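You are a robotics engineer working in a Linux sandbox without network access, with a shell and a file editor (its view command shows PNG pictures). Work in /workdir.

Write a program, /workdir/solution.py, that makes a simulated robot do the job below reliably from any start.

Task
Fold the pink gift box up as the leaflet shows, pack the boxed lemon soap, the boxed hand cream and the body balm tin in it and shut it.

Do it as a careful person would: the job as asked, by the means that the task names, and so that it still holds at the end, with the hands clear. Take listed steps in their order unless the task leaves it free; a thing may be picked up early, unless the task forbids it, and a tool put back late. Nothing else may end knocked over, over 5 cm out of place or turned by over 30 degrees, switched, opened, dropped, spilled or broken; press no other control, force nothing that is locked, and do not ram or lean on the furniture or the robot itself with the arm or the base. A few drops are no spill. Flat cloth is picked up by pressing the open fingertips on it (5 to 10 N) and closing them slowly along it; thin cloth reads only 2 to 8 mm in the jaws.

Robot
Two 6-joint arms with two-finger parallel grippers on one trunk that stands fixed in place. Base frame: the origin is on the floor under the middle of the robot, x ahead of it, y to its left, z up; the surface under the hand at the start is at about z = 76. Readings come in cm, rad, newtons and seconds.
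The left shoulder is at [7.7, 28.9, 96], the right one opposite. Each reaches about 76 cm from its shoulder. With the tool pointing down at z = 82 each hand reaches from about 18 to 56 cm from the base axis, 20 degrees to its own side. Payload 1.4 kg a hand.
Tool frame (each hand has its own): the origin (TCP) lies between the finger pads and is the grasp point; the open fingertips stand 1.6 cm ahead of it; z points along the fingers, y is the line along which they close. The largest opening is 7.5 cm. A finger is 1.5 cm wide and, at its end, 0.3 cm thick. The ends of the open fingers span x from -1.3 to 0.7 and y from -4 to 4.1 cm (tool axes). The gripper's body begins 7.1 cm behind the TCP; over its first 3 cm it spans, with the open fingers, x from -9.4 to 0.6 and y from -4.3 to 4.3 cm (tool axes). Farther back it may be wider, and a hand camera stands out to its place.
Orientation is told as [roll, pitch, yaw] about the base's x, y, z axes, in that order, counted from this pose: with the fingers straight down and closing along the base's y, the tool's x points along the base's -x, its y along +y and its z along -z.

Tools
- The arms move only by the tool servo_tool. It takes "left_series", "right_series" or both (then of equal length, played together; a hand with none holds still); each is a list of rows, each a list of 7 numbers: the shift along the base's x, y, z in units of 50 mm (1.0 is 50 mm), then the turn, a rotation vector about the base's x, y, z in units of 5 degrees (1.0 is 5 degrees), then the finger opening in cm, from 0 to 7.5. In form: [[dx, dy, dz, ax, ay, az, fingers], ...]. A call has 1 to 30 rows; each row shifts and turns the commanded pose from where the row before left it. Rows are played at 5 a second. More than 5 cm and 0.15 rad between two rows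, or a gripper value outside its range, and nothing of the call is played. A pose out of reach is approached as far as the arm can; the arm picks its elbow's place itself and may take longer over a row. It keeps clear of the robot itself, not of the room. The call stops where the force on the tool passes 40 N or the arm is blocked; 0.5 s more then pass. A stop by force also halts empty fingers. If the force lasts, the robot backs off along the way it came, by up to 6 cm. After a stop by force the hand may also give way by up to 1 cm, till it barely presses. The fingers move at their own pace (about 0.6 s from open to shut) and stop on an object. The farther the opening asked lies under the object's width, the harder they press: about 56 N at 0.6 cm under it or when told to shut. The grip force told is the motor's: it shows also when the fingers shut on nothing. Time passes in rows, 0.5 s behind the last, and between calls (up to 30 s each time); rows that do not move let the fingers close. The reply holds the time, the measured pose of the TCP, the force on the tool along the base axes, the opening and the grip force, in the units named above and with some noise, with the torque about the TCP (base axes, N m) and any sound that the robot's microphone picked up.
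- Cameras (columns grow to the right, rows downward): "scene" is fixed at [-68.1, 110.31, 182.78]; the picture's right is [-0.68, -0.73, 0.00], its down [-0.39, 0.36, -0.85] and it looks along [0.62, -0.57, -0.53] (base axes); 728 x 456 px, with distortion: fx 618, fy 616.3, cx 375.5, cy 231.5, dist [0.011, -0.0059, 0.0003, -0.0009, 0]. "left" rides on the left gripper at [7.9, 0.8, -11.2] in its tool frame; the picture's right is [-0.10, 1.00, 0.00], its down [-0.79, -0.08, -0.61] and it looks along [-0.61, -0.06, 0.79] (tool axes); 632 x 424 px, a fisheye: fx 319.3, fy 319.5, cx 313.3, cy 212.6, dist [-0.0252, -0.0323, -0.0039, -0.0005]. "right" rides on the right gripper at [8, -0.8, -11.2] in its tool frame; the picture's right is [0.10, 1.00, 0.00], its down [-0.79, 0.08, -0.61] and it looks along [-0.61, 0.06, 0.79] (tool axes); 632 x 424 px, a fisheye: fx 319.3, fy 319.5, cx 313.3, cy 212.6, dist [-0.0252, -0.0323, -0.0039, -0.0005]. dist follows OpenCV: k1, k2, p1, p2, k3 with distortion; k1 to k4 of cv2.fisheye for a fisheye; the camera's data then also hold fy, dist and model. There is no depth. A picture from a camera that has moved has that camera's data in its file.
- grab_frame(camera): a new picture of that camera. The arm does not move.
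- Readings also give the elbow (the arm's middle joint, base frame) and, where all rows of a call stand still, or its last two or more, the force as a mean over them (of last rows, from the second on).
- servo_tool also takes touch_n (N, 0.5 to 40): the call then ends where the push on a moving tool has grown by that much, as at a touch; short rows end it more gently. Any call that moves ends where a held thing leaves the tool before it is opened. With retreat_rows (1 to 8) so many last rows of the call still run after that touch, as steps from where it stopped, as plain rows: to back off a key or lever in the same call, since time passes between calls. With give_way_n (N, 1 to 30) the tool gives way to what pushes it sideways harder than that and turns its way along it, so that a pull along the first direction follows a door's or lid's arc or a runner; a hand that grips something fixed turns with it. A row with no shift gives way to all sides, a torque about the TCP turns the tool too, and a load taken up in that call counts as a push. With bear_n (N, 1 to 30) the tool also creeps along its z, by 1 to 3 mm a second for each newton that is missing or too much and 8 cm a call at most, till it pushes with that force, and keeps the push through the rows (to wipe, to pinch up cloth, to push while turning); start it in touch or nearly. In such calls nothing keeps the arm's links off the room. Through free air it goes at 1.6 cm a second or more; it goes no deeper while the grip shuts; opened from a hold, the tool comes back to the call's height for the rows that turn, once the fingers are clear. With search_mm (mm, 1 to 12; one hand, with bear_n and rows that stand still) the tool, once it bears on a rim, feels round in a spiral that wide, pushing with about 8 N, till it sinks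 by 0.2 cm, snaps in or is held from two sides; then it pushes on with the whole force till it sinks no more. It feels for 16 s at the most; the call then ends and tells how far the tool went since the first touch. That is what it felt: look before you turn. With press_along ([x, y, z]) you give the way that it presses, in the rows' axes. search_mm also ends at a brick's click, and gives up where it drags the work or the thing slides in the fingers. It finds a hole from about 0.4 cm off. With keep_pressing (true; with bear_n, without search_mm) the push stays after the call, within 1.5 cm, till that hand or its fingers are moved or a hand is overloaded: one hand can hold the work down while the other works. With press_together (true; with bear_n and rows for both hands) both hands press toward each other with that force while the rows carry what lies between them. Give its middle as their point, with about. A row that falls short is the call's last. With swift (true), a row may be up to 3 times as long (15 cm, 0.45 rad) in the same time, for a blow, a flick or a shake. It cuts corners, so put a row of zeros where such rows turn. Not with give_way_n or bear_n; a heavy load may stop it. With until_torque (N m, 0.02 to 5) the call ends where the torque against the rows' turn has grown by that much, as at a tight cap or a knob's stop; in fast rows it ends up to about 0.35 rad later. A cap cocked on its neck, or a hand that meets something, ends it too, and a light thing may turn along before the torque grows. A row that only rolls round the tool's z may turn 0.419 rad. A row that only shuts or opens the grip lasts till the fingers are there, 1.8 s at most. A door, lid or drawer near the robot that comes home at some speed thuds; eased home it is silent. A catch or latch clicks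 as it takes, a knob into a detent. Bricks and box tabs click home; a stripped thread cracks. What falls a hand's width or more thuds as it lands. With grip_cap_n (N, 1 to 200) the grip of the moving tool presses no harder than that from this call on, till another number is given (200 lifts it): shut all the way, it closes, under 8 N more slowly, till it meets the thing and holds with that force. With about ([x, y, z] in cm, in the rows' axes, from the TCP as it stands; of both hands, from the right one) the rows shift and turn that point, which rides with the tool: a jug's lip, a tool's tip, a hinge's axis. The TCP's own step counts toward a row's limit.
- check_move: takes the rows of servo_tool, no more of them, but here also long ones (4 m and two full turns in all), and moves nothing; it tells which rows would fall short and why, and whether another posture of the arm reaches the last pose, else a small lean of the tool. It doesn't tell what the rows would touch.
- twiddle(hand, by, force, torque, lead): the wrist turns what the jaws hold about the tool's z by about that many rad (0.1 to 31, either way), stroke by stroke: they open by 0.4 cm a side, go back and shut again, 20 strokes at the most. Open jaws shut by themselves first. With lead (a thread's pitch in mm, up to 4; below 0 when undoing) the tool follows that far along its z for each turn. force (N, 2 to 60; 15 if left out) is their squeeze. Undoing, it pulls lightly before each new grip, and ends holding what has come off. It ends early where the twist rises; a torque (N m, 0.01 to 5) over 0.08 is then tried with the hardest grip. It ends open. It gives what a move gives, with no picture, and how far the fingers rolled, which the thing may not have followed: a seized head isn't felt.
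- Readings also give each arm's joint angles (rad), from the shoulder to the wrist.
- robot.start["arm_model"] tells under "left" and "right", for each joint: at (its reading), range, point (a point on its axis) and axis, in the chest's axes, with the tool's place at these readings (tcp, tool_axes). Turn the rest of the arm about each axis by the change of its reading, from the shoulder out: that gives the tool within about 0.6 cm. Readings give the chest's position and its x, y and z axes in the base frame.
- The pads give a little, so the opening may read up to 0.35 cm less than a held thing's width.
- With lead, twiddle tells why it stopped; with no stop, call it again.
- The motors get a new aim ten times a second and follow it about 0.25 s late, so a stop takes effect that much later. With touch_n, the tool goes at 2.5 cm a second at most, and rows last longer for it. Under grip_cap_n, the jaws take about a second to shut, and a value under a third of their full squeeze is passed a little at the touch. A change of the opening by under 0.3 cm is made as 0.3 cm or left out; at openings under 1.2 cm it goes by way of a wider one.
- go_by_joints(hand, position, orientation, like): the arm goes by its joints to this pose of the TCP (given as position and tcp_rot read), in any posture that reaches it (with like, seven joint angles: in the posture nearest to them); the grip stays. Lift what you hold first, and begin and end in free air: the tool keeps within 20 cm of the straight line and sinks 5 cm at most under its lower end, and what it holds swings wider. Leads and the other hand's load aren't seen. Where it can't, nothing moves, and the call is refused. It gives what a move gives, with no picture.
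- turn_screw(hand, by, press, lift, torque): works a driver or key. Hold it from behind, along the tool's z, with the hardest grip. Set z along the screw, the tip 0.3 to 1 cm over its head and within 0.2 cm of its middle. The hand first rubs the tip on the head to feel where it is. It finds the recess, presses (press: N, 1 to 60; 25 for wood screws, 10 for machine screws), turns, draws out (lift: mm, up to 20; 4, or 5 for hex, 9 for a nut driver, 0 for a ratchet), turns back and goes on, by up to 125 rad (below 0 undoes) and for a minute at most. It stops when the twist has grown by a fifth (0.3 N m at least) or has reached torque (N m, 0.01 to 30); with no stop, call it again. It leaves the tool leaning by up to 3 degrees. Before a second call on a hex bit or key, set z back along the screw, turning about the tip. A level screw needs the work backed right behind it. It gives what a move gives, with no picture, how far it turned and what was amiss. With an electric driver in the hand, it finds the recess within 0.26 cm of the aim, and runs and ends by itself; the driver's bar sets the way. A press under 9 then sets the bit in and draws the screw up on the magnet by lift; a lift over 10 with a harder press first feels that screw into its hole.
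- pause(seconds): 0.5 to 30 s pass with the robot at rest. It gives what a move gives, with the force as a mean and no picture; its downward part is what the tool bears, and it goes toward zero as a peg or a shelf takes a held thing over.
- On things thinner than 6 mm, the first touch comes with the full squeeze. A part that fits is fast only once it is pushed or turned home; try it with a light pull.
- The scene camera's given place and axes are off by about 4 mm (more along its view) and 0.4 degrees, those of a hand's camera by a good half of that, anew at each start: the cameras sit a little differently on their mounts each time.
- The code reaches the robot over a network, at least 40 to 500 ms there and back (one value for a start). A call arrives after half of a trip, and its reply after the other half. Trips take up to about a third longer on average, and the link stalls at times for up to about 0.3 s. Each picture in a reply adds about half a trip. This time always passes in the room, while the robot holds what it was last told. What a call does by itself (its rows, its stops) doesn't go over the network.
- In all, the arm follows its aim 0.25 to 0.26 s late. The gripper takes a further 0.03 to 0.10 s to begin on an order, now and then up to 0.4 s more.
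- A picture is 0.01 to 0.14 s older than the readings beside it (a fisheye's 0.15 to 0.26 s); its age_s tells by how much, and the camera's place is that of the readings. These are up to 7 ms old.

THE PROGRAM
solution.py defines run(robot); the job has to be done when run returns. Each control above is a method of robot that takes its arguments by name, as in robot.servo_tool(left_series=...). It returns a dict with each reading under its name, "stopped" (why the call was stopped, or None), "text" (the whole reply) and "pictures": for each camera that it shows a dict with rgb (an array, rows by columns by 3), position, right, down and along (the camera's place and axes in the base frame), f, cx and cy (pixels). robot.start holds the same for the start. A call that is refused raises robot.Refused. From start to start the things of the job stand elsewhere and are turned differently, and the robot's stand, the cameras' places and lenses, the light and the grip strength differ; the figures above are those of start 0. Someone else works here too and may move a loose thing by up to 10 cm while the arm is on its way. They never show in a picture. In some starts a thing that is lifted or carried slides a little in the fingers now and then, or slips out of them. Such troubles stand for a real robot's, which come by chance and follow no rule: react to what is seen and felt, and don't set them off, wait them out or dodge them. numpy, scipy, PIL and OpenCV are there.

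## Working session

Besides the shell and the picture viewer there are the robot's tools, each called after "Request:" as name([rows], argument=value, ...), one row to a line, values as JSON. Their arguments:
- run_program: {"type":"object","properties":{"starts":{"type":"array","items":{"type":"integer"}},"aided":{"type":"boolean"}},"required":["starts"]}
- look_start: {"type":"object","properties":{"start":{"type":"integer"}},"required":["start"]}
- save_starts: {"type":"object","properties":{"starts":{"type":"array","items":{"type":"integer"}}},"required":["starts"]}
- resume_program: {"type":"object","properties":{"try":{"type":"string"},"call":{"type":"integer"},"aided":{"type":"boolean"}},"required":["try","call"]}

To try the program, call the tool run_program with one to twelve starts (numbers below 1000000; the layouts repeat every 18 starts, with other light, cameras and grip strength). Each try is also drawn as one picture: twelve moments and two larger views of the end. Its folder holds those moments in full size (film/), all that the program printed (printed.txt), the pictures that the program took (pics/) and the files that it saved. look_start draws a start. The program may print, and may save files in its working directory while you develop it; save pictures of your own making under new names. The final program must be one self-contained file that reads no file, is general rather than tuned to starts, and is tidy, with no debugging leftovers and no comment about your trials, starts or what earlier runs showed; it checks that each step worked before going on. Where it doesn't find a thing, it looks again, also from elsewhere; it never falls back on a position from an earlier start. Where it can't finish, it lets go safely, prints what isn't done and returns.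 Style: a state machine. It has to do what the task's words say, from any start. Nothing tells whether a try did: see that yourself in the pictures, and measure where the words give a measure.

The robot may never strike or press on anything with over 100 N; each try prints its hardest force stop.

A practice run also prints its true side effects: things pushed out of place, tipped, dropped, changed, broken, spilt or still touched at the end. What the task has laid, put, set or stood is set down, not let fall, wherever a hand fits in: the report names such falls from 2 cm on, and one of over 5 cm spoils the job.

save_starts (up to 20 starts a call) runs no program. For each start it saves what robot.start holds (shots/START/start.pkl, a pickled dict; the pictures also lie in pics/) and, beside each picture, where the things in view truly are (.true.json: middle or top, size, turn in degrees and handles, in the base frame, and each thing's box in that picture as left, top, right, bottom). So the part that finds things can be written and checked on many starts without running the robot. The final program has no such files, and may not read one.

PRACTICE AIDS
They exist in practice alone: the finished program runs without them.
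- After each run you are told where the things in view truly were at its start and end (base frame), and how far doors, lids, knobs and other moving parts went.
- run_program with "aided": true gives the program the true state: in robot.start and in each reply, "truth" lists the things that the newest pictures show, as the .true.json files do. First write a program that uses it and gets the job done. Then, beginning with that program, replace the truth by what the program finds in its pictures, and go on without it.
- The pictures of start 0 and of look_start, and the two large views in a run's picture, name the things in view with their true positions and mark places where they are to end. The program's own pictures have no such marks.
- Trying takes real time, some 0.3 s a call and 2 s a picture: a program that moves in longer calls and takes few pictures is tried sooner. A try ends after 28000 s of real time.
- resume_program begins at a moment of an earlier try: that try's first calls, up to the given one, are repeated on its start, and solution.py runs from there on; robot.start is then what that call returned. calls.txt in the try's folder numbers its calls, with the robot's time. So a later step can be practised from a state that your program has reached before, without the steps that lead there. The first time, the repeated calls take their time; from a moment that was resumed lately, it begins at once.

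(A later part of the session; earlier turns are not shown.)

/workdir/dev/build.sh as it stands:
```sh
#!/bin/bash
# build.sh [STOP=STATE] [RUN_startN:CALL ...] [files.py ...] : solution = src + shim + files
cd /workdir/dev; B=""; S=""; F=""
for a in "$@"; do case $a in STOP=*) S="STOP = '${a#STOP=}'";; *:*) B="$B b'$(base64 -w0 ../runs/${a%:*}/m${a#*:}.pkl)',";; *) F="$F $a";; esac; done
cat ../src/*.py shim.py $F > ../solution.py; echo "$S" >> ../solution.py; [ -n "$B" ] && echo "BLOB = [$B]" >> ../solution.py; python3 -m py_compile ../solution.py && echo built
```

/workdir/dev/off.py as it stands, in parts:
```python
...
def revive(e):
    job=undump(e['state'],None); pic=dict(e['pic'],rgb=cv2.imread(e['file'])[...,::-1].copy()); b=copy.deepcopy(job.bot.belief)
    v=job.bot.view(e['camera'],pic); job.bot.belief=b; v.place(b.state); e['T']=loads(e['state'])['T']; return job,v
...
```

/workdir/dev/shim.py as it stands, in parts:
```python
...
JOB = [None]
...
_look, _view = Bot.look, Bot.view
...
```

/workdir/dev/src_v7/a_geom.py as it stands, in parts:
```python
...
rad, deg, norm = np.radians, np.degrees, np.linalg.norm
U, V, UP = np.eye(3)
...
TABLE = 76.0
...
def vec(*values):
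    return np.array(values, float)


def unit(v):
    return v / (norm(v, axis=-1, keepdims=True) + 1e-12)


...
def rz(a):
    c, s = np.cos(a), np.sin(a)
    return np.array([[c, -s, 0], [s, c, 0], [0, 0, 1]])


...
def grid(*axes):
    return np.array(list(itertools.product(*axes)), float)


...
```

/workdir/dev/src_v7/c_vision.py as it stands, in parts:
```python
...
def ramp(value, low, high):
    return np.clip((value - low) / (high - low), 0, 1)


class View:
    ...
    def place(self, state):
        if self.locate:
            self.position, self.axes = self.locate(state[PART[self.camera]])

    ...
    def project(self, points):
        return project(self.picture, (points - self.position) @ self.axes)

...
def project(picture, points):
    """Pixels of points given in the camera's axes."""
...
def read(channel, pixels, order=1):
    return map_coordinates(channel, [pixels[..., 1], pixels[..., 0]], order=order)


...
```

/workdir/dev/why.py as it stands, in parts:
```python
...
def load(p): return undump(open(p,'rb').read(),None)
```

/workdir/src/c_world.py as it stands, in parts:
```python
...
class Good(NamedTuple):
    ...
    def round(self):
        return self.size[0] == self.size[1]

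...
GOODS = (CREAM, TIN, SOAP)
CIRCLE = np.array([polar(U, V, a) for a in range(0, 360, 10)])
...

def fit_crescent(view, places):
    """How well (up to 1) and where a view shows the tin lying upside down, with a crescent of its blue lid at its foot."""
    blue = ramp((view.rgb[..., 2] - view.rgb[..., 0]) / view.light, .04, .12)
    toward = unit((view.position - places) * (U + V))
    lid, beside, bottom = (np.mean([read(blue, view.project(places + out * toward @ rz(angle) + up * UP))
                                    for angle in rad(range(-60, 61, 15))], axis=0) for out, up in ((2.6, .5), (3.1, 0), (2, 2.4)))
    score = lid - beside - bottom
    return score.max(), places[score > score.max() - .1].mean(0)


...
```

View /tmp/a.png

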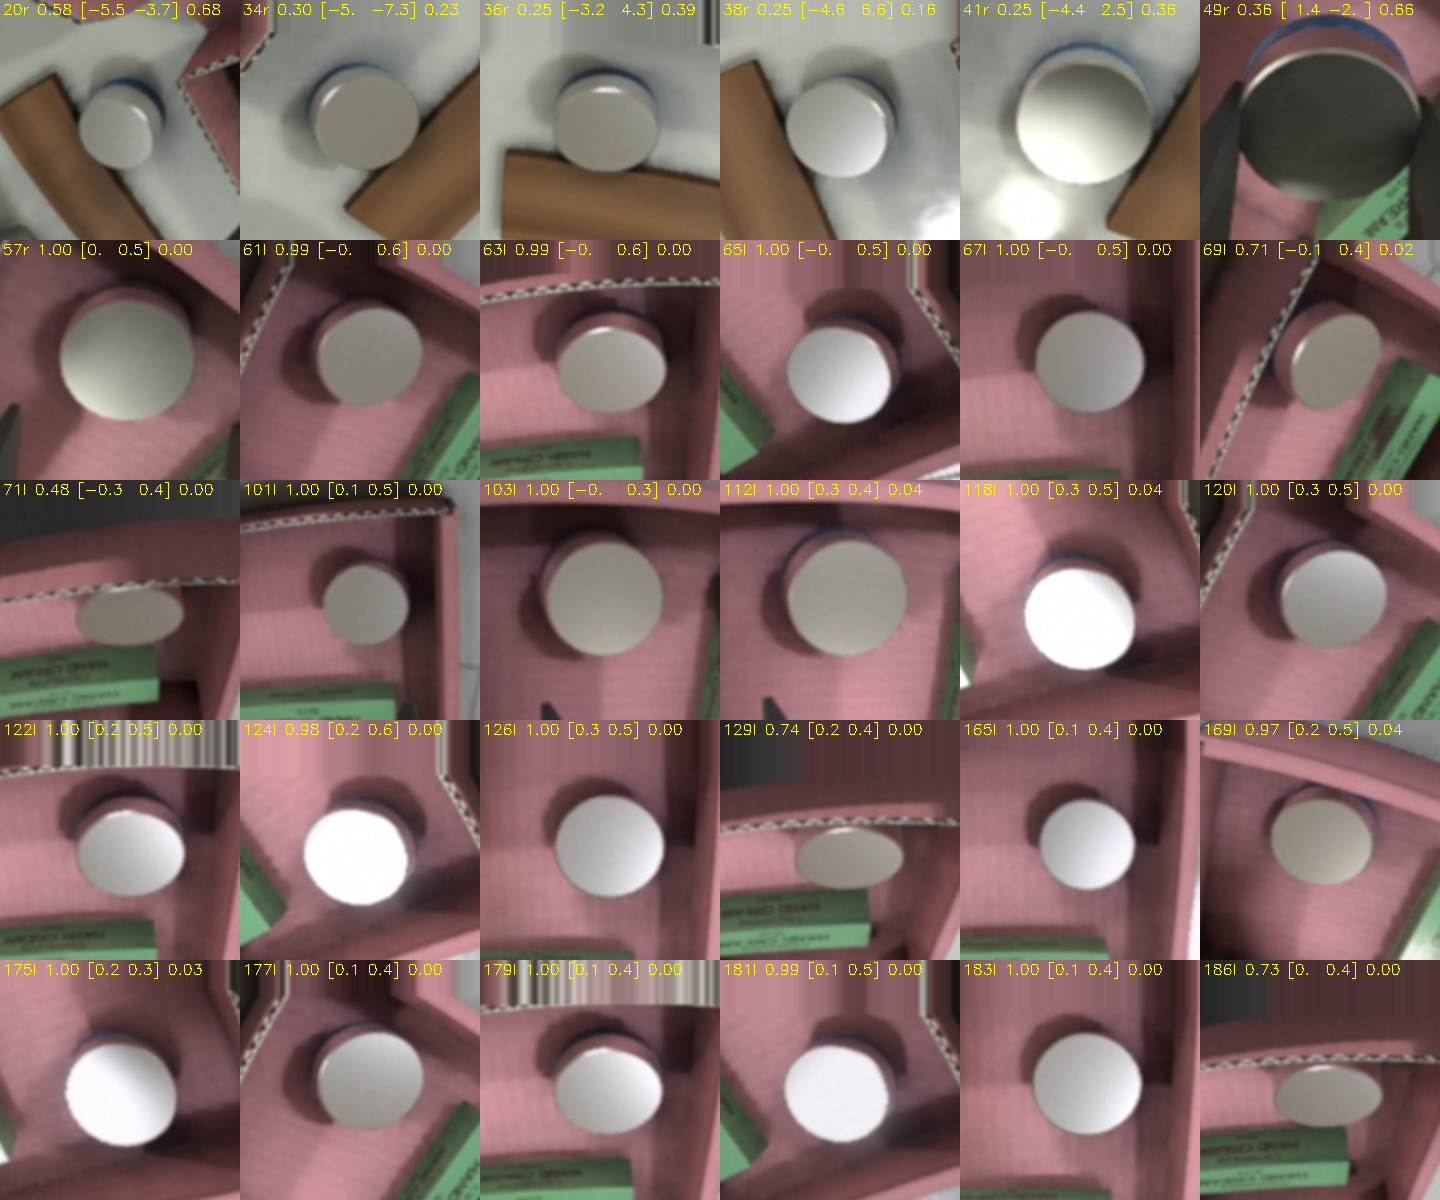

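```bash
cd /workdir; export OMP_NUM_THREADS=1; cat dev/sub.py; cat dev/studytest.py; python3 - <<'EOF'
s=open('/workdir/src/c_world.py').read()
a=s.index('def fit_crescent'); 
new='''def crescent_score(view, places):
    """How well (up to 1) a view shows the tin upside down on the table, with a crescent of its blue lid at its foot."""
    blue = ramp((view.rgb[..., 2] - view.rgb[..., 0]) / view.light, .04, .12)
    toward = unit((view.position - places) * (U + V))
    lid, beside, bottom = (np.mean([read(blue, view.project(places + out * toward @ rz(angle) + up * UP))
                                    for angle in rad(range(-60, 61, 15))], axis=0) for out, up in ((2.6, .5), (3.1, 0), (2, 2.4)))
    return lid - beside - bottom


def disc_score(view, places):
    """How well (up to 1) a view shows the tin upside down in the box, where its bottom is a grey disc amid pink."""
    grey = ramp(np.ptp(view.rgb, axis=2) / view.light, .06, .03) * (1 - view.pink) * view.clear
    bottom, beside = (np.mean([read(channel, view.project(places + out * way + 2.4 * UP)) for way in CIRCLE[::3]], axis=0)
                      for channel, out in ((grey, 2.1), (view.pink, 3.2)))
    return bottom + beside - 1


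def find_upturned_tin(views, around, radius, height=None):
    """The pose of the tin if it lies upside down near some place, or None; as for any good, that may take two views."""
    steps = np.arange(-radius, radius, .25)
    places, found = grid(around[0] + steps, around[1] + steps, [height or TABLE + .3]), []
    for view in views:
        score = np.maximum(crescent_score(view, places) - .25, disc_score(view, places) - .7)
        if score.max() > 0:
            found.append(places[score > score.max() - .1].mean(0))
    same = max(([other for other in found if norm(other - place) < 1.3] for place in found), key=len, default=[])
    return np.r_[np.mean(same, axis=0), 0] if len(same) >= (1 if height else 2) else None
'''
open('/workdir/src/c_world.py','w').write(s[:a]+new)
EOF
awk 'length>135{print FILENAME": "FNR": "length}' src/*.py | head; awk '{print length}' src/*.py | sort -n | tail -3
```

```text
def sub(f,a,b,n=1):
    f='/workdir/src/'+f if '/' not in f else f
    s=open(f).read(); assert s.count(a)==n,(f,a,s.count(a)); open(f,'w').write(s.replace(a,b))
def between(f,a,b,new):
    f='/workdir/src/'+f if '/' not in f else f
    s=open(f).read(); i=s.index(a); j=s.index(b,i) if b else len(s); open(f,'w').write(s[:i]+new+s[j:])
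"""replay the three-view studies of lost goods: python3 studytest.py [variant.py]"""
import sys,re; sys.path.insert(0,'/workdir/dev')
exec(open('/workdir/dev/off.py').read())
for f in sys.argv[1:]: exec(open(f).read())
cases=pickle.load(open('/workdir/dev/study.pkl','rb'))
for k,(n,s,g,es,c,yaw,tilt,l) in enumerate(cases):
    if n==88 and k not in(0,5,10) or 'None' in l: continue
    good=GOODS[g]; vs=[revive(e) for e in es]; job=vs[-1][0]; job.bot.belief=copy.deepcopy(job.bot.belief)
    JOB[0]=job; _look(job.bot,vs[-1][1]); views=[v for _,v in vs]
    for v in views: v.place(job.bot.belief.state)
    t=time.time(); pose=find_good(good,views,vec(*c[:2],78),13); t=time.time()-t
    if pose is None: print(n,s,good.name,None); continue
    mid=pose[:3]+good.size[2]/2*UP; tl=deg(np.arccos(abs(attitude(pose)[2,2])))
    print(n,s,good.name[:9],'err',(mid-c).round(1),'tilt %.0f/%d'%(tl,tilt),'yaw %.0f'%((deg(pose[3])-yaw+90)%180-90),'low %.1f'%good.outline(pose)[:,2].min(),'%.1fs'%t, globals().get('NOTE',''))
src/e_fold.py: 110: 138
src/e_fold.py: 312: 137
src/e_fold.py: 381: 137
src/h_job.py: 34: 142
src/h_job.py: 180: 140
src/h_job.py: 202: 140
140
140
142
```

```bash
cd /workdir; export OMP_NUM_THREADS=1; cat > /tmp/o3.py <<'EOF'
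exec(open('/workdir/dev/off.py').read())
cases=pickle.load(open('/workdir/dev/study.pkl','rb'))
for k,(n,s,g,es,c,yaw,tilt,l) in enumerate(cases):
    if n==88 and k not in(0,5,10): continue
    vs=[revive(e) for e in es]; job=vs[-1][0]; JOB[0]=job; _look(job.bot,vs[-1][1]); views=[v for _,v in vs]
    for v in views: v.place(job.bot.belief.state)
    steps=np.arange(-13,13,.25); P=grid(c[0]+steps,c[1]+steps,[76.3]); t=time.time()
    r=find_upturned_tin(views,vec(*c[:2],78),13); t=time.time()-t
    print(n,s,GOODS[g].name[:9],tilt,r,[(round(crescent_score(v,P).max(),2),round(disc_score(v,P).max(),2)) for v in views],'%.1f'%t)
EOF
time python3 /tmp/o3.py 2>&1 | sed 's/np.float[0-9]*//g'
```

```text
88 70 hand crea 37 None [((0.01), (0.41)), ((0.01), (0.42)), ((0.01), (0.25))] 0.2
88 70 hand crea 33 None [((0.02), (0.33)), ((0.01), (0.4)), ((0.01), (0.25))] 0.2
88 70 hand crea 29 None [((0.03), (0.33)), ((0.01), (0.33)), ((0.01), (0.25))] 0.2
89 70 hand crea 40 None [((0.01), (0.35)), ((0.01), (0.42)), ((0.02), (0.25))] 0.2
90 71 hand crea 0 None [((0.06), (0.2)), ((0.11), (0.06)), ((0.03), (0.02))] 0.2
90 71 body balm 6 None [((0.08), (0.25)), ((0.13), (0.25)), ((0.15), (0.25))] 0.2
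91 69 lemon soa 28 None [((0.02), (0.3)), ((0.11), (0.5)), ((0.13), (0.29))] 0.1
92 67 lemon soa 90 None [((0.04), (0.33)), ((0.0), (0.4)), ((0.01), (0.25))] 0.1
92 67 lemon soa 179 None [((0.02), (0.33)), ((0.0), (0.25)), ((0.01), (0.25))] 0.1
92 67 lemon soa 180 None [((0.02), (0.33)), ((0.0), (0.25)), ((0.01), (0.25))] 0.1
93 68 hand crea 0 None [((0.06), (0.08)), ((0.09), (0.03)), ((0.06), (0.04))] 0.1
93 68 hand crea 31 None [((0.02), (0.25)), ((0.02), (0.25)), ((0.02), (0.25))] 0.2
94 65 body balm 0 None [((0.1), (0.18)), ((0.13), (0.47)), ((0.1), (0.32))] 0.1
107 100 body balm 0 None [((0.11), (0.26)), ((0.12), (0.25)), ((0.08), (0.25))] 0.2
107 107 lemon soa 0 None [((0.0), (0.25)), ((0.0), (0.02)), ((0.0), (0.08))] 0.2
107 107 lemon soa 0 None [((0.0), (0.07)), ((0.0), (0.04)), ((0.0), (0.1))] 0.2
107 107 lemon soa 0 None [((0.0), (0.25)), ((0.0), (0.02)), ((0.0), (0.25))] 0.1
107 90 hand crea 0 None [((0.0), (0.33)), ((0.0), (0.45)), ((0.0), (0.32))] 0.1
107 90 hand crea 0 None [((0.0), (0.33)), ((0.0), (0.41)), ((0.0), (0.33))] 0.1
110 90 lemon soa 0 None [((0.14), (0.25)), ((0.0), (0.25)), ((0.29), (0.25))] 0.1
111 226 lemon soa 0 None [((0.02), (0.25)), ((0.01), (0.25)), ((0.02), (0.25))] 0.2
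112 232 hand crea 0 None [((0.04), (0.25)), ((0.04), (0.5)), ((0.05), (0.33))] 0.1
112 232 body balm 0 None [((0.08), (0.49)), ((0.08), (0.58)), ((0.1), (0.49))] 0.2
112 232 body balm 0 None [((0.08), (0.46)), ((0.12), (0.53)), ((0.08), (0.48))] 0.2
112 232 body balm 0 None [((0.08), (0.45)), ((0.1), (0.57)), ((0.09), (0.47))] 0.1
112 232 lemon soa 0 None [((0.41), (0.43)), ((0.16), (0.44)), ((0.15), (0.42))] 0.1
112 232 lemon soa 0 None [((0.33), (0.44)), ((0.2), (0.45)), ((0.18), (0.42))] 0.1
112 232 lemon soa 0 None [((0.33), (0.49)), ((0.21), (0.46)), ((0.2), (0.42))] 0.1
112 232 lemon soa 0 None [((0.33), (0.48)), ((0.15), (0.45)), ((0.32), (0.42))] 0.1
real	0m19.703s
user	0m19.201s
sys	0m0.209s
```

```bash
cd /workdir/dev; export OMP_NUM_THREADS=1; ./build.sh x_flip.py; wc -l ../solution.py
```

```text
built
2790 ../solution.py
```

Request:
resume_program(try="119_start1113", call=505, aided=true)

```text
start 1113: the program ran to its end; ended at 1356 s after 126 calls; force stops 0; side effects: none; picture: runs/122_start1113/film.png
truly, at the start (base frame, cm): pink gift box middle [35.4, 8.5, 76.1], turned 168.0 degrees; boxed lemon soap middle [57.7, 16.4, 78.3], turned -92.0 degrees; pink gift box inside top [35.3, 8.4, 76.3], turned 168.0 degrees; boxed hand cream middle [56.7, 2.4, 78.3], turned -92.0 degrees; body balm tin middle [55.9, -10.1, 78.2], turned -94.0 degrees; pink gift box right side middle [23.9, 10.9, 76.1], turned to 0.0 degrees (shut 90.0, open 0.0); pink gift box right lid wing middle [20.4, -11.1, 76.1], turned to 0.0 degrees (shut 90.0, open 0.0); pink gift box lid middle [30.9, -12.9, 76.1], turned to 0.0 degrees (shut 90.0, open 0.0); pink gift box back wall middle [33.1, -2.5, 76.1], turned to -0.0 degrees (shut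 90.0, open 0.0); pink gift box right front ear middle [26.2, 21.9, 76.1], turned to -0.0 degrees (shut 90.0, open 0.0); pink gift box right back ear middle [21.7, 0.0, 76.1], turned to 0.0 degrees (shut 90.0, open 0.0); pink gift box front wall middle [37.7, 19.5, 76.1], turned to -0.0 degrees (shut 90.0, open 0.0); pink gift box wall top middle [38.2, 22.3, 76.1], turned to -0.0 degrees (shut 90.0, open 0.0); pink gift box inner wall middle [38.8, 25.1, 76.1], turned to -0.0 degrees (shut 90.0, open 0.0); pink gift box lid flap middle [28.9, -23.0, 76.1], turned to 0.0 degrees (shut 90.0, open 0.0); pink gift box left lid wing middle [41.3, -15.4, 76.1], turned to 0.0 degrees (shut 90.0, open 0.0)
truly, at the end (base frame, cm): pink gift box middle [33.0, -2.7, 76.1], turned 178.0 degrees; pink gift box wall top middle [33.3, 5.6, 81.3], turned to 85.5 degrees (shut 90.0, open 0.0); pink gift box right front ear middle [27.0, 5.8, 78.7], turned to 89.6 degrees (shut 90.0, open 0.0); pink gift box front wall middle [33.3, 5.9, 78.7], turned to 89.5 degrees (shut 90.0, open 0.0); pink gift box inner wall middle [33.2, 5.2, 78.8], turned to 93.7 degrees (shut 90.0, open 0.0); pink gift box right lid wing middle [24.2, -2.7, 79.1], turned to 89.2 degrees (shut 90.0, open 0.0); pink gift box right side middle [23.8, -2.4, 78.7], turned to 89.4 degrees (shut 90.0, open 0.0); pink gift box lid middle [32.9, -3.3, 81.1], turned to 91.6 degrees (shut 90.0, open 0.0); pink gift box back wall middle [32.7, -11.4, 78.7], turned to 89.8 degrees (shut 90.0, open 0.0); pink gift box left back ear middle [39.0, -11.3, 78.7], turned to 89.6 degrees (shut 90.0, open 0.0); pink gift box right back ear middle [26.4, -10.9, 78.7], turned to 89.6 degrees (shut 90.0, open 0.0); pink gift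 box left lid wing middle [41.7, -3.3, 79.1], turned to 89.7 degrees (shut 90.0, open 0.0); pink gift box left side middle [42.1, -3.1, 78.7], turned to 89.4 degrees (shut 90.0, open 0.0); gift box leaflet middle [40.6, 54.0, 89.3], turned -97.0 degrees; gift board middle [56.8, 3.9, 76.5], turned -94.0 degrees; rubber mallet middle [63.0, -43.5, 78.9], turned 2.0 degrees
truly, parts that move: pink gift box right side turns from 90 (shut) to 0 (open) degrees: 0 at the start, 0 to 90.7 on the way, 89.4 at the end; pink gift box right lid wing turns from 90 (shut) to 0 (open) degrees: 0 at the start, 0 to 89.3 on the way, 89.2 at the end; pink gift box lid turns from 90 (shut) to 0 (open) degrees: 0 at the start, -0.4 to 91.6 on the way, 91.6 at the end; pink gift box back wall turns from 90 (shut) to 0 (open) degrees: -0 at the start, -0 to 90.5 on the way, 89.8 at the end; pink gift box right front ear turns from 90 (shut) to 0 (open) degrees: -0 at the start, -0 to 89.6 on the way, 89.6 at the end; pink gift box right back ear turns from 90 (shut) to 0 (open) degrees: 0 at the start, 0 to 90.1 on the way, 89.6 at the end; pink gift box front wall turns from 90 (shut) to 0 (open) degrees: -0 at the start, -0 to 89.5 on the way, 89.5 at the end; pink gift box wall top turns from 90 (shut) to 0 (open) degrees: -0 at the start, -0 to 86.6 on the way, 85.5 at the end
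  TEXT 5 resync left [0. 0. 0.] [ 0.  0. -0.]
  TEXT 6 resync right [0. 0. 0.] [-0.  0. -0.]
  good lemon soap [57.7 16.4 77.  88. ] [57.7, 16.4, 78.3] -92.0 0
  good hand cream [56.7  2.4 77.  88. ] [37.7, -3.7, 77.6] -93.0 0
  good body balm tin [ 55.9 -10.1  77.    0. ] [49.1, -8.7, 77.2] -10.0 180
  good hand cream [ 37.7  -3.7  76.3 -93. ] [37.7, -3.7, 77.6] -93.0 0
  good body balm tin [48.9 -8.4 76.3  0. ] [49.1, -8.7, 77.2] -10.0 180
  good body balm tin [49.1 -8.4 76.3  0. ] [49.1, -8.7, 77.2] -10.0 180
> pack_good body balm tin [49.1 -8.4 76.3  0. ] @41 t1201
  good body balm tin [30.   1.5 76.3  0. ] [30.1, 1.0, 77.5] 1.0 180
  good lemon soap [57.8 16.6 77.  88.1] [57.6, 16.4, 78.3] -92.0 0
> pack_good lemon soap [57.8 16.6 77.   1.5] @61 t1239
  good lemon soap [30.7 -5.9 76.2 -3.6] [30.4, -6.2, 77.6] 176.0 0
END DONE fw90 wt86 iw94 bw90 l92 f89 Fs89? Ffe90? Fbe90 Fw90 Ns89 Nfe90? Nbe90 Nw89
```

```bash
cd /workdir; export OMP_NUM_THREADS=1; cat src/*.py > solution.py; cp solution.py dev/final_v8.py; rm -rf dev/src_v8; cp -r src dev/src_v8; python3 -c "import solution; print('ok')"; wc -l solution.py; grep -n -i -E "truth|pickle|open\(|start [0-9]|run [0-9]" solution.py | head; python3 dev/sheet.py 119 1104 1105 1106 1107 1108 1109 1110 1111 1112 1114 1115; cat dev/sheet.py
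```

```text
ok
2622 solution.py
import sys, glob, os
from PIL import Image, ImageDraw
run=sys.argv[1]; starts=sys.argv[2:]
W,H=316,212
cols=2
sheet=Image.new('RGB',(W*3*cols,H*((len(starts)+cols-1)//cols)))
for i,s in enumerate(starts):
    pics=sorted(glob.glob(f'/workdir/runs/{run}_start{s}/pics/*.png'))
    film=sorted(glob.glob(f'/workdir/runs/{run}_start{s}/film/*.png'))
    for j,p in enumerate([pics[-4],pics[-3],pics[-1]]):
        im=Image.open(p).convert('RGB').resize((W,H))
        ImageDraw.Draw(im).text((3,3),s+' '+os.path.basename(p),fill='yellow')
        sheet.paste(im,(((i%cols)*3+j)*W,(i//cols)*H))
sheet.save('/tmp/a.png')
```

View /tmp/a.png

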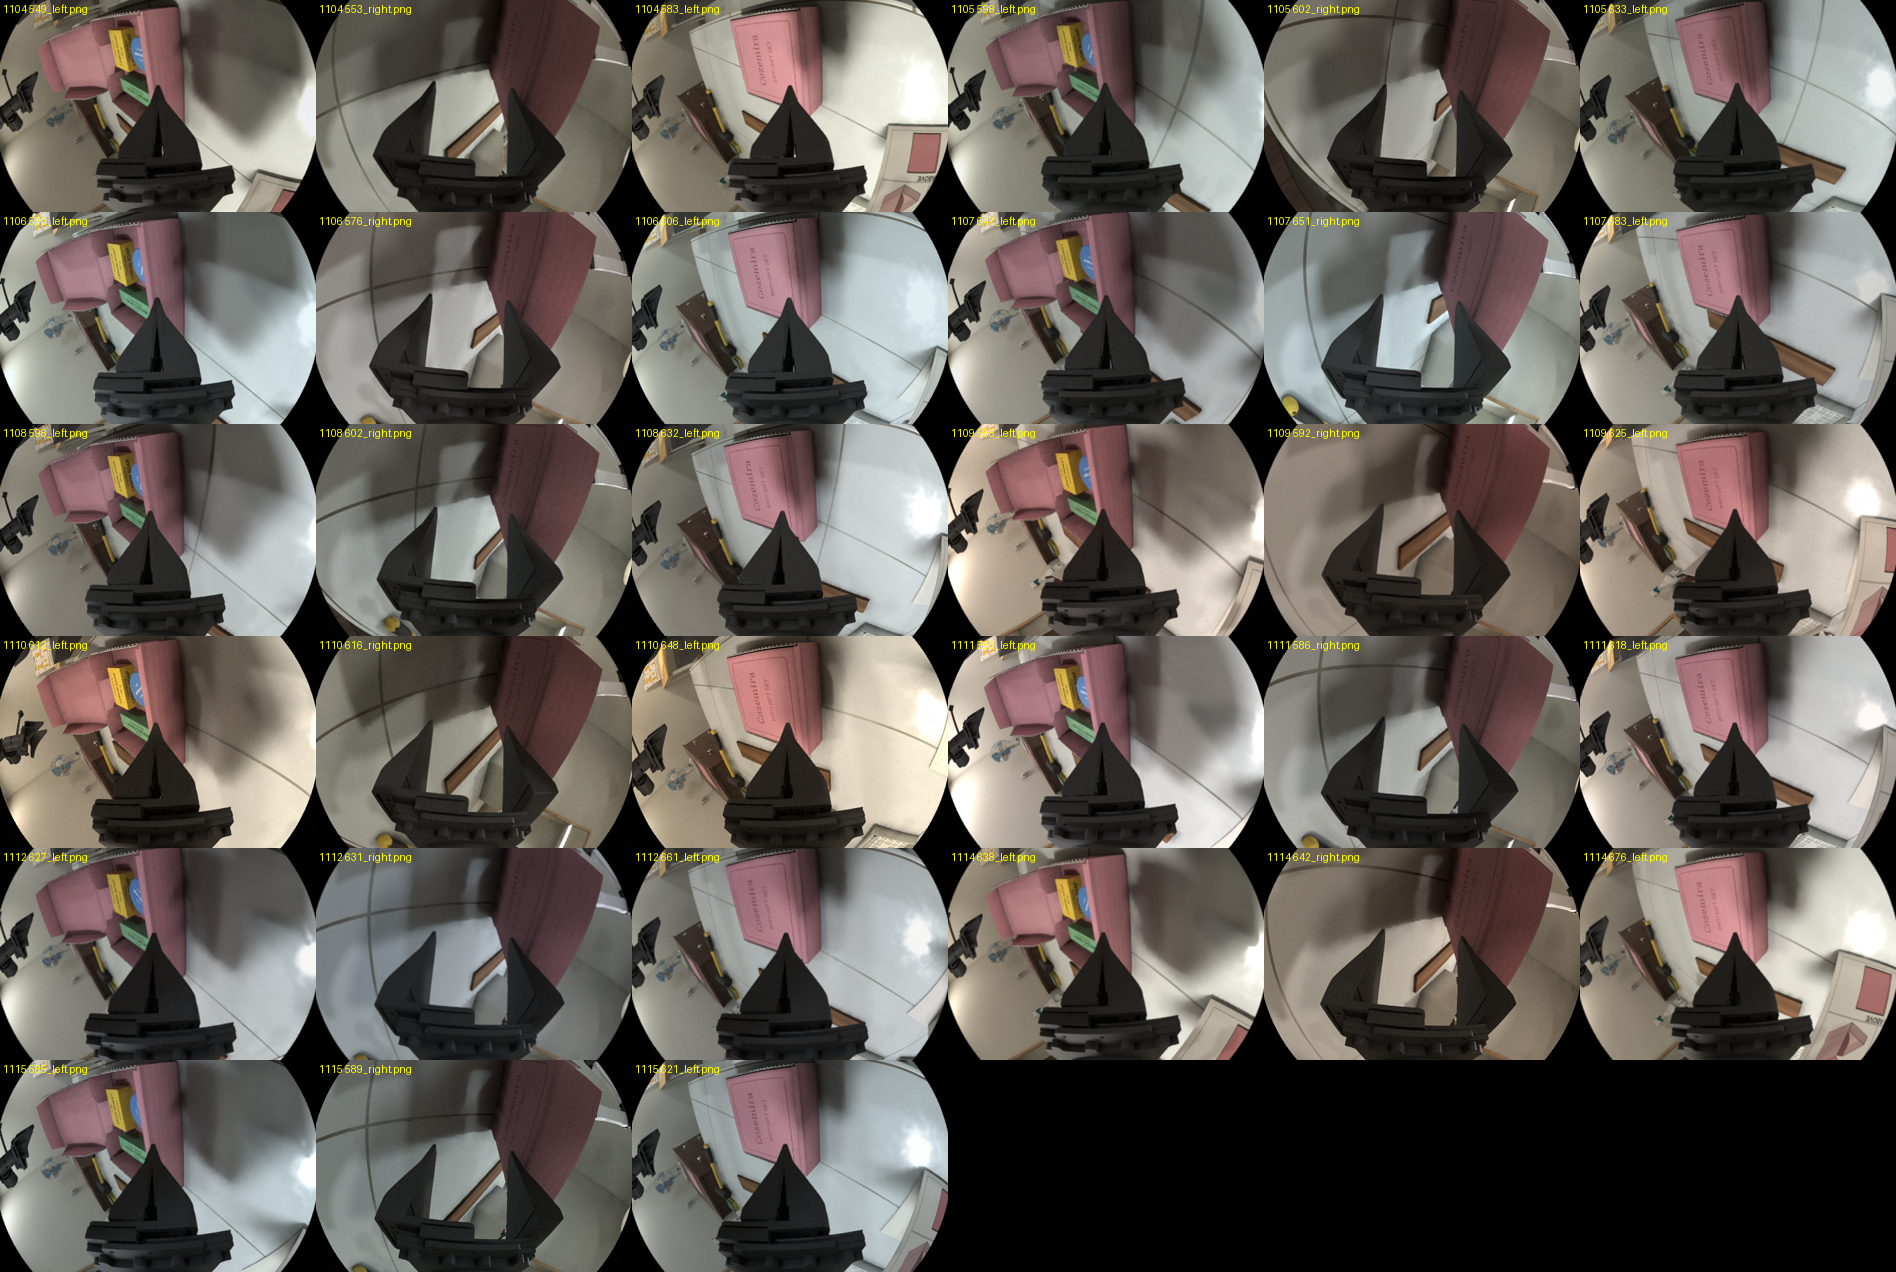

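Request:
run_program(starts=[1116,1117,1118,1119,1120,1121,1122,1123,1124,1125,1126,1127], aided=false)

```text
start 1116: the program ran to its end; ended at 1206 s after 662 calls; force stops 0; side effects: none; picture: runs/123_start1116/film.png
truly, at the start (base frame, cm): pink gift box middle [43.7, -10.3, 76.1], turned 151.0 degrees; boxed lemon soap middle [68.1, -18.4, 78.3], turned 91.0 degrees; pink gift box inside top [43.7, -10.4, 76.3], turned 151.0 degrees; boxed hand cream middle [68.4, -4.4, 78.3], turned 91.0 degrees; body balm tin middle [68.7, 8.0, 78.2], turned 89.0 degrees; pink gift box right front ear middle [39.1, 5.3, 76.1], turned to -0.0 degrees (shut 90.0, open 0.0); pink gift box right back ear middle [28.1, -14.2, 76.1], turned to 0.0 degrees (shut 90.0, open 0.0); pink gift box right side middle [33.5, -4.5, 76.1], turned to 0.0 degrees (shut 90.0, open 0.0); pink gift box right lid wing middle [23.5, -24.4, 76.1], turned to 0.0 degrees (shut 90.0, open 0.0); pink gift box back wall middle [38.2, -20.0, 76.1], turned to -0.0 degrees (shut 90.0, open 0.0); pink gift box lid middle [33.0, -29.4, 76.1], turned to -0.0 degrees (shut 90.0, open 0.0); pink gift box front wall middle [49.3, -0.5, 76.1], turned to -0.0 degrees (shut 90.0, open 0.0); pink gift box wall top middle [50.7, 2.0, 76.1], turned to -0.0 degrees (shut 90.0, open 0.0); pink gift box inner wall middle [52.1, 4.5, 76.1], turned to -0.0 degrees (shut 90.0, open 0.0); pink gift box lid flap middle [27.9, -38.3, 76.1], turned to 0.0 degrees (shut 90.0, open 0.0); pink gift box left back ear middle [48.4, -25.7, 76.1], turned to 0.0 degrees (shut 90.0, open 0.0)
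truly, at the end (base frame, cm): pink gift box middle [32.4, -2.7, 76.1], turned 176.0 degrees; pink gift box wall top middle [32.9, 5.6, 81.3], turned to 83.7 degrees (shut 90.0, open 0.0); pink gift box right front ear middle [26.6, 6.0, 78.7], turned to 89.6 degrees (shut 90.0, open 0.0); pink gift box front wall middle [32.9, 5.9, 78.7], turned to 89.5 degrees (shut 90.0, open 0.0); pink gift box inner wall middle [32.9, 5.2, 78.8], turned to 95.4 degrees (shut 90.0, open 0.0); pink gift box lid flap middle [32.8, 4.8, 78.9], turned to 88.6 degrees (shut 90.0, open 0.0); pink gift box right lid wing middle [23.6, -2.5, 79.1], turned to 89.3 degrees (shut 90.0, open 0.0); pink gift box right side middle [23.2, -2.2, 78.7], turned to 89.3 degrees (shut 90.0, open 0.0); pink gift box lid middle [32.3, -3.3, 81.1], turned to 91.5 degrees (shut 90.0, open 0.0); pink gift box back wall middle [31.8, -11.4, 78.7], turned to 89.5 degrees (shut 90.0, open 0.0); pink gift box right back ear middle [25.6, -10.7, 78.7], turned to 89.6 degrees (shut 90.0, open 0.0); pink gift box left side middle [41.5, -3.3, 78.7], turned to 89.3 degrees (shut 90.0, open 0.0); gift box leaflet middle [48.7, 46.3, 89.3], turned -72.0 degrees
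truly, parts that move: pink gift box right front ear turns from 90 (shut) to 0 (open) degrees: -0 at the start, -17.6 to 152.6 on the way, 89.6 at the end; pink gift box right back ear turns from 90 (shut) to 0 (open) degrees: 0 at the start, -17.5 to 149.7 on the way, 89.6 at the end; pink gift box right side turns from 90 (shut) to 0 (open) degrees: 0 at the start, 0 to 142.6 on the way, 89.3 at the end; pink gift box right lid wing turns from 90 (shut) to 0 (open) degrees: 0 at the start, 0 to 154.3 on the way, 89.3 at the end; pink gift box back wall turns from 90 (shut) to 0 (open) degrees: -0 at the start, -2 to 90.5 on the way, 89.5 at the end; pink gift box lid turns from 90 (shut) to 0 (open) degrees: -0 at the start, -0.8 to 91.5 on the way, 91.5 at the end; pink gift box front wall turns from 90 (shut) to 0 (open) degrees: -0 at the start, -0.3 to 90.8 on the way, 89.5 at the end; pink gift box wall top turns from 90 (shut) to 0 (open) degrees: -0 at the start, -0.1 to 86.5 on the way, 83.7 at the end
Setback: stopped in row 2 (left hand): the held thing left the tool; the commanded pose is now the measured one.

start 1117: the program ran to its end; ended at 1146 s after 613 calls; force stops 0; side effects: none; picture: runs/123_start1117/film.png
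truly, at the start (base frame, cm): pink gift box middle [25.4, -6.9, 76.1], turned 172.0 degrees; boxed lemon soap middle [49.9, 7.8, 78.3], turned -89.0 degrees; pink gift box inside top [25.3, -7.1, 76.3], turned 172.0 degrees; boxed hand cream middle [49.7, -6.2, 78.3], turned -89.0 degrees; body balm tin middle [49.4, -18.7, 78.2], turned -91.0 degrees; pink gift box front wall middle [27.0, 4.2, 76.1], turned to -0.0 degrees (shut 90.0, open 0.0); pink gift box wall top middle [27.4, 7.1, 76.1], turned to -0.0 degrees (shut 90.0, open 0.0); pink gift box left back ear middle [35.3, -19.6, 76.1], turned to 0.0 degrees (shut 90.0, open 0.0); pink gift box inner wall middle [27.8, 9.9, 76.1], turned to -0.0 degrees (shut 90.0, open 0.0); pink gift box left lid wing middle [32.7, -30.5, 76.1], turned to 0.0 degrees (shut 90.0, open 0.0); pink gift box back wall middle [23.7, -18.0, 76.1], turned to -0.0 degrees (shut 90.0, open 0.0); pink gift box left front ear middle [38.6, 2.6, 76.1], turned to -0.0 degrees (shut 90.0, open 0.0); pink gift box right front ear middle [15.4, 5.9, 76.1], turned to -0.0 degrees (shut 90.0, open 0.0); pink gift box left side middle [37.0, -8.6, 76.1], turned to 0.0 degrees (shut 90.0, open 0.0); pink gift box lid middle [22.2, -28.6, 76.1], turned to -0.0 degrees (shut 90.0, open 0.0); pink gift box right side middle [13.8, -5.2, 76.1], turned to 0.0 degrees (shut 90.0, open 0.0)
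truly, at the end (base frame, cm): pink gift box middle [33.2, -6.1, 76.1], turned -179.0 degrees; pink gift box wall top middle [33.0, 2.3, 81.3], turned to 81.6 degrees (shut 90.0, open 0.0); pink gift box right front ear middle [26.7, 2.1, 78.7], turned to 89.6 degrees (shut 90.0, open 0.0); pink gift box front wall middle [33.0, 2.6, 78.7], turned to 89.5 degrees (shut 90.0, open 0.0); pink gift box inner wall middle [33.0, 1.9, 78.8], turned to 97.5 degrees (shut 90.0, open 0.0); pink gift box back wall middle [33.4, -14.7, 78.7], turned to 89.9 degrees (shut 90.0, open 0.0); pink gift box right back ear middle [27.1, -14.6, 78.7], turned to 89.6 degrees (shut 90.0, open 0.0); gift box leaflet middle [41.8, 44.5, 89.3], turned -91.0 degrees; pink gift box right side middle [24.0, -6.3, 78.7], turned to 89.4 degrees (shut 90.0, open 0.0); pink gift box right lid wing middle [24.4, -6.5, 79.0], turned to 88.5 degrees (shut 90.0, open 0.0); pink gift box lid middle [33.2, -6.6, 81.0], turned to 91.7 degrees (shut 90.0, open 0.0); pink gift box left side middle [42.4, -5.9, 78.7], turned to 89.4 degrees (shut 90.0, open 0.0); gift board middle [50.3, -4.7, 76.5], turned -90.0 degrees; rubber mallet middle [58.0, -53.5, 78.9], turned 2.0 degrees
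truly, parts that move: pink gift box front wall turns from 90 (shut) to 0 (open) degrees: -0 at the start, -0.1 to 90.5 on the way, 89.5 at the end; pink gift box wall top turns from 90 (shut) to 0 (open) degrees: -0 at the start, -0.1 to 84.3 on the way, 81.6 at the end; pink gift box left back ear turns from 90 (shut) to 0 (open) degrees: 0 at the start, -27.9 to 150.1 on the way, 89.6 at the end; pink gift box inner wall turns from 90 (shut) to 0 (open) degrees: -0 at the start, -0 to 129.8 on the way, 97.5 at the end; pink gift box left lid wing turns from 90 (shut) to 0 (open) degrees: 0 at the start, 0 to 155.2 on the way, 92.3 at the end; pink gift box back wall turns from 90 (shut) to 0 (open) degrees: -0 at the start, -1.9 to 90.5 on the way, 89.9 at the end; pink gift box left front ear turns from 90 (shut) to 0 (open) degrees: -0 at the start, -27.9 to 149.3 on the way, 89.6 at the end; pink gift box right front ear turns from 90 (shut) to 0 (open) degrees: -0 at the start, -26.2 to 152.1 on the way, 89.6 at the end

start 1118: the program ran to its end; ended at 1064 s after 560 calls; force stops 1, the hardest at 40 N; side effects: none; picture: runs/123_start1118/film.png
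truly, at the start (base frame, cm): pink gift box middle [34.8, 12.8, 76.1], turned -177.0 degrees; boxed lemon soap middle [56.8, -17.3, 78.3], turned 91.0 degrees; pink gift box inside top [34.8, 12.6, 76.3], turned -177.0 degrees; boxed hand cream middle [57.0, -3.3, 78.3], turned 91.0 degrees; body balm tin middle [57.2, 9.2, 78.2], turned 89.0 degrees; pink gift box front wall middle [34.3, 24.0, 76.1], turned to -0.0 degrees (shut 90.0, open 0.0); pink gift box wall top middle [34.2, 26.9, 76.1], turned to -0.0 degrees (shut 90.0, open 0.0); pink gift box inner wall middle [34.0, 29.7, 76.1], turned to -0.0 degrees (shut 90.0, open 0.0); pink gift box right front ear middle [22.6, 23.5, 76.1], turned to -0.0 degrees (shut 90.0, open 0.0); pink gift box left front ear middle [46.0, 24.6, 76.1], turned to -0.0 degrees (shut 90.0, open 0.0); pink gift box right side middle [23.1, 12.2, 76.1], turned to 0.0 degrees (shut 90.0, open 0.0); pink gift box left side middle [46.5, 13.3, 76.1], turned to 0.0 degrees (shut 90.0, open 0.0); pink gift box right lid wing middle [25.2, -10.0, 76.1], turned to 0.0 degrees (shut 90.0, open 0.0); pink gift box right back ear middle [23.7, 1.1, 76.1], turned to 0.0 degrees (shut 90.0, open 0.0); pink gift box lid middle [35.9, -9.1, 76.1], turned to 0.0 degrees (shut 90.0, open 0.0); pink gift box back wall middle [35.4, 1.6, 76.1], turned to -0.0 degrees (shut 90.0, open 0.0)
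truly, at the end (base frame, cm): pink gift box middle [32.7, -2.4, 76.1], turned 178.0 degrees; pink gift box wall top middle [32.9, 6.0, 81.3], turned to 85.7 degrees (shut 90.0, open 0.0); pink gift box right front ear middle [26.7, 6.1, 78.7], turned to 89.6 degrees (shut 90.0, open 0.0); pink gift box front wall middle [33.0, 6.3, 78.7], turned to 89.4 degrees (shut 90.0, open 0.0); pink gift box inner wall middle [32.9, 5.6, 78.8], turned to 93.4 degrees (shut 90.0, open 0.0); pink gift box lid flap middle [32.9, 5.3, 78.8], turned to 89.0 degrees (shut 90.0, open 0.0); pink gift box right lid wing middle [24.0, -2.3, 79.1], turned to 89.3 degrees (shut 90.0, open 0.0); pink gift box right side middle [23.5, -2.1, 78.7], turned to 89.3 degrees (shut 90.0, open 0.0); pink gift box lid middle [32.7, -2.9, 81.1], turned to 91.2 degrees (shut 90.0, open 0.0); pink gift box back wall middle [32.5, -11.0, 78.7], turned to 89.8 degrees (shut 90.0, open 0.0); pink gift box right back ear middle [26.2, -10.5, 78.7], turned to 89.6 degrees (shut 90.0, open 0.0); pink gift box left lid wing middle [41.4, -2.8, 79.1], turned to 89.5 degrees (shut 90.0, open 0.0); pink gift box left side middle [41.9, -2.6, 78.7], turned to 89.3 degrees (shut 90.0, open 0.0); gift box leaflet middle [46.0, 54.8, 89.3], turned -93.0 degrees; rubber mallet middle [63.0, -43.5, 78.9], turned 2.0 degrees
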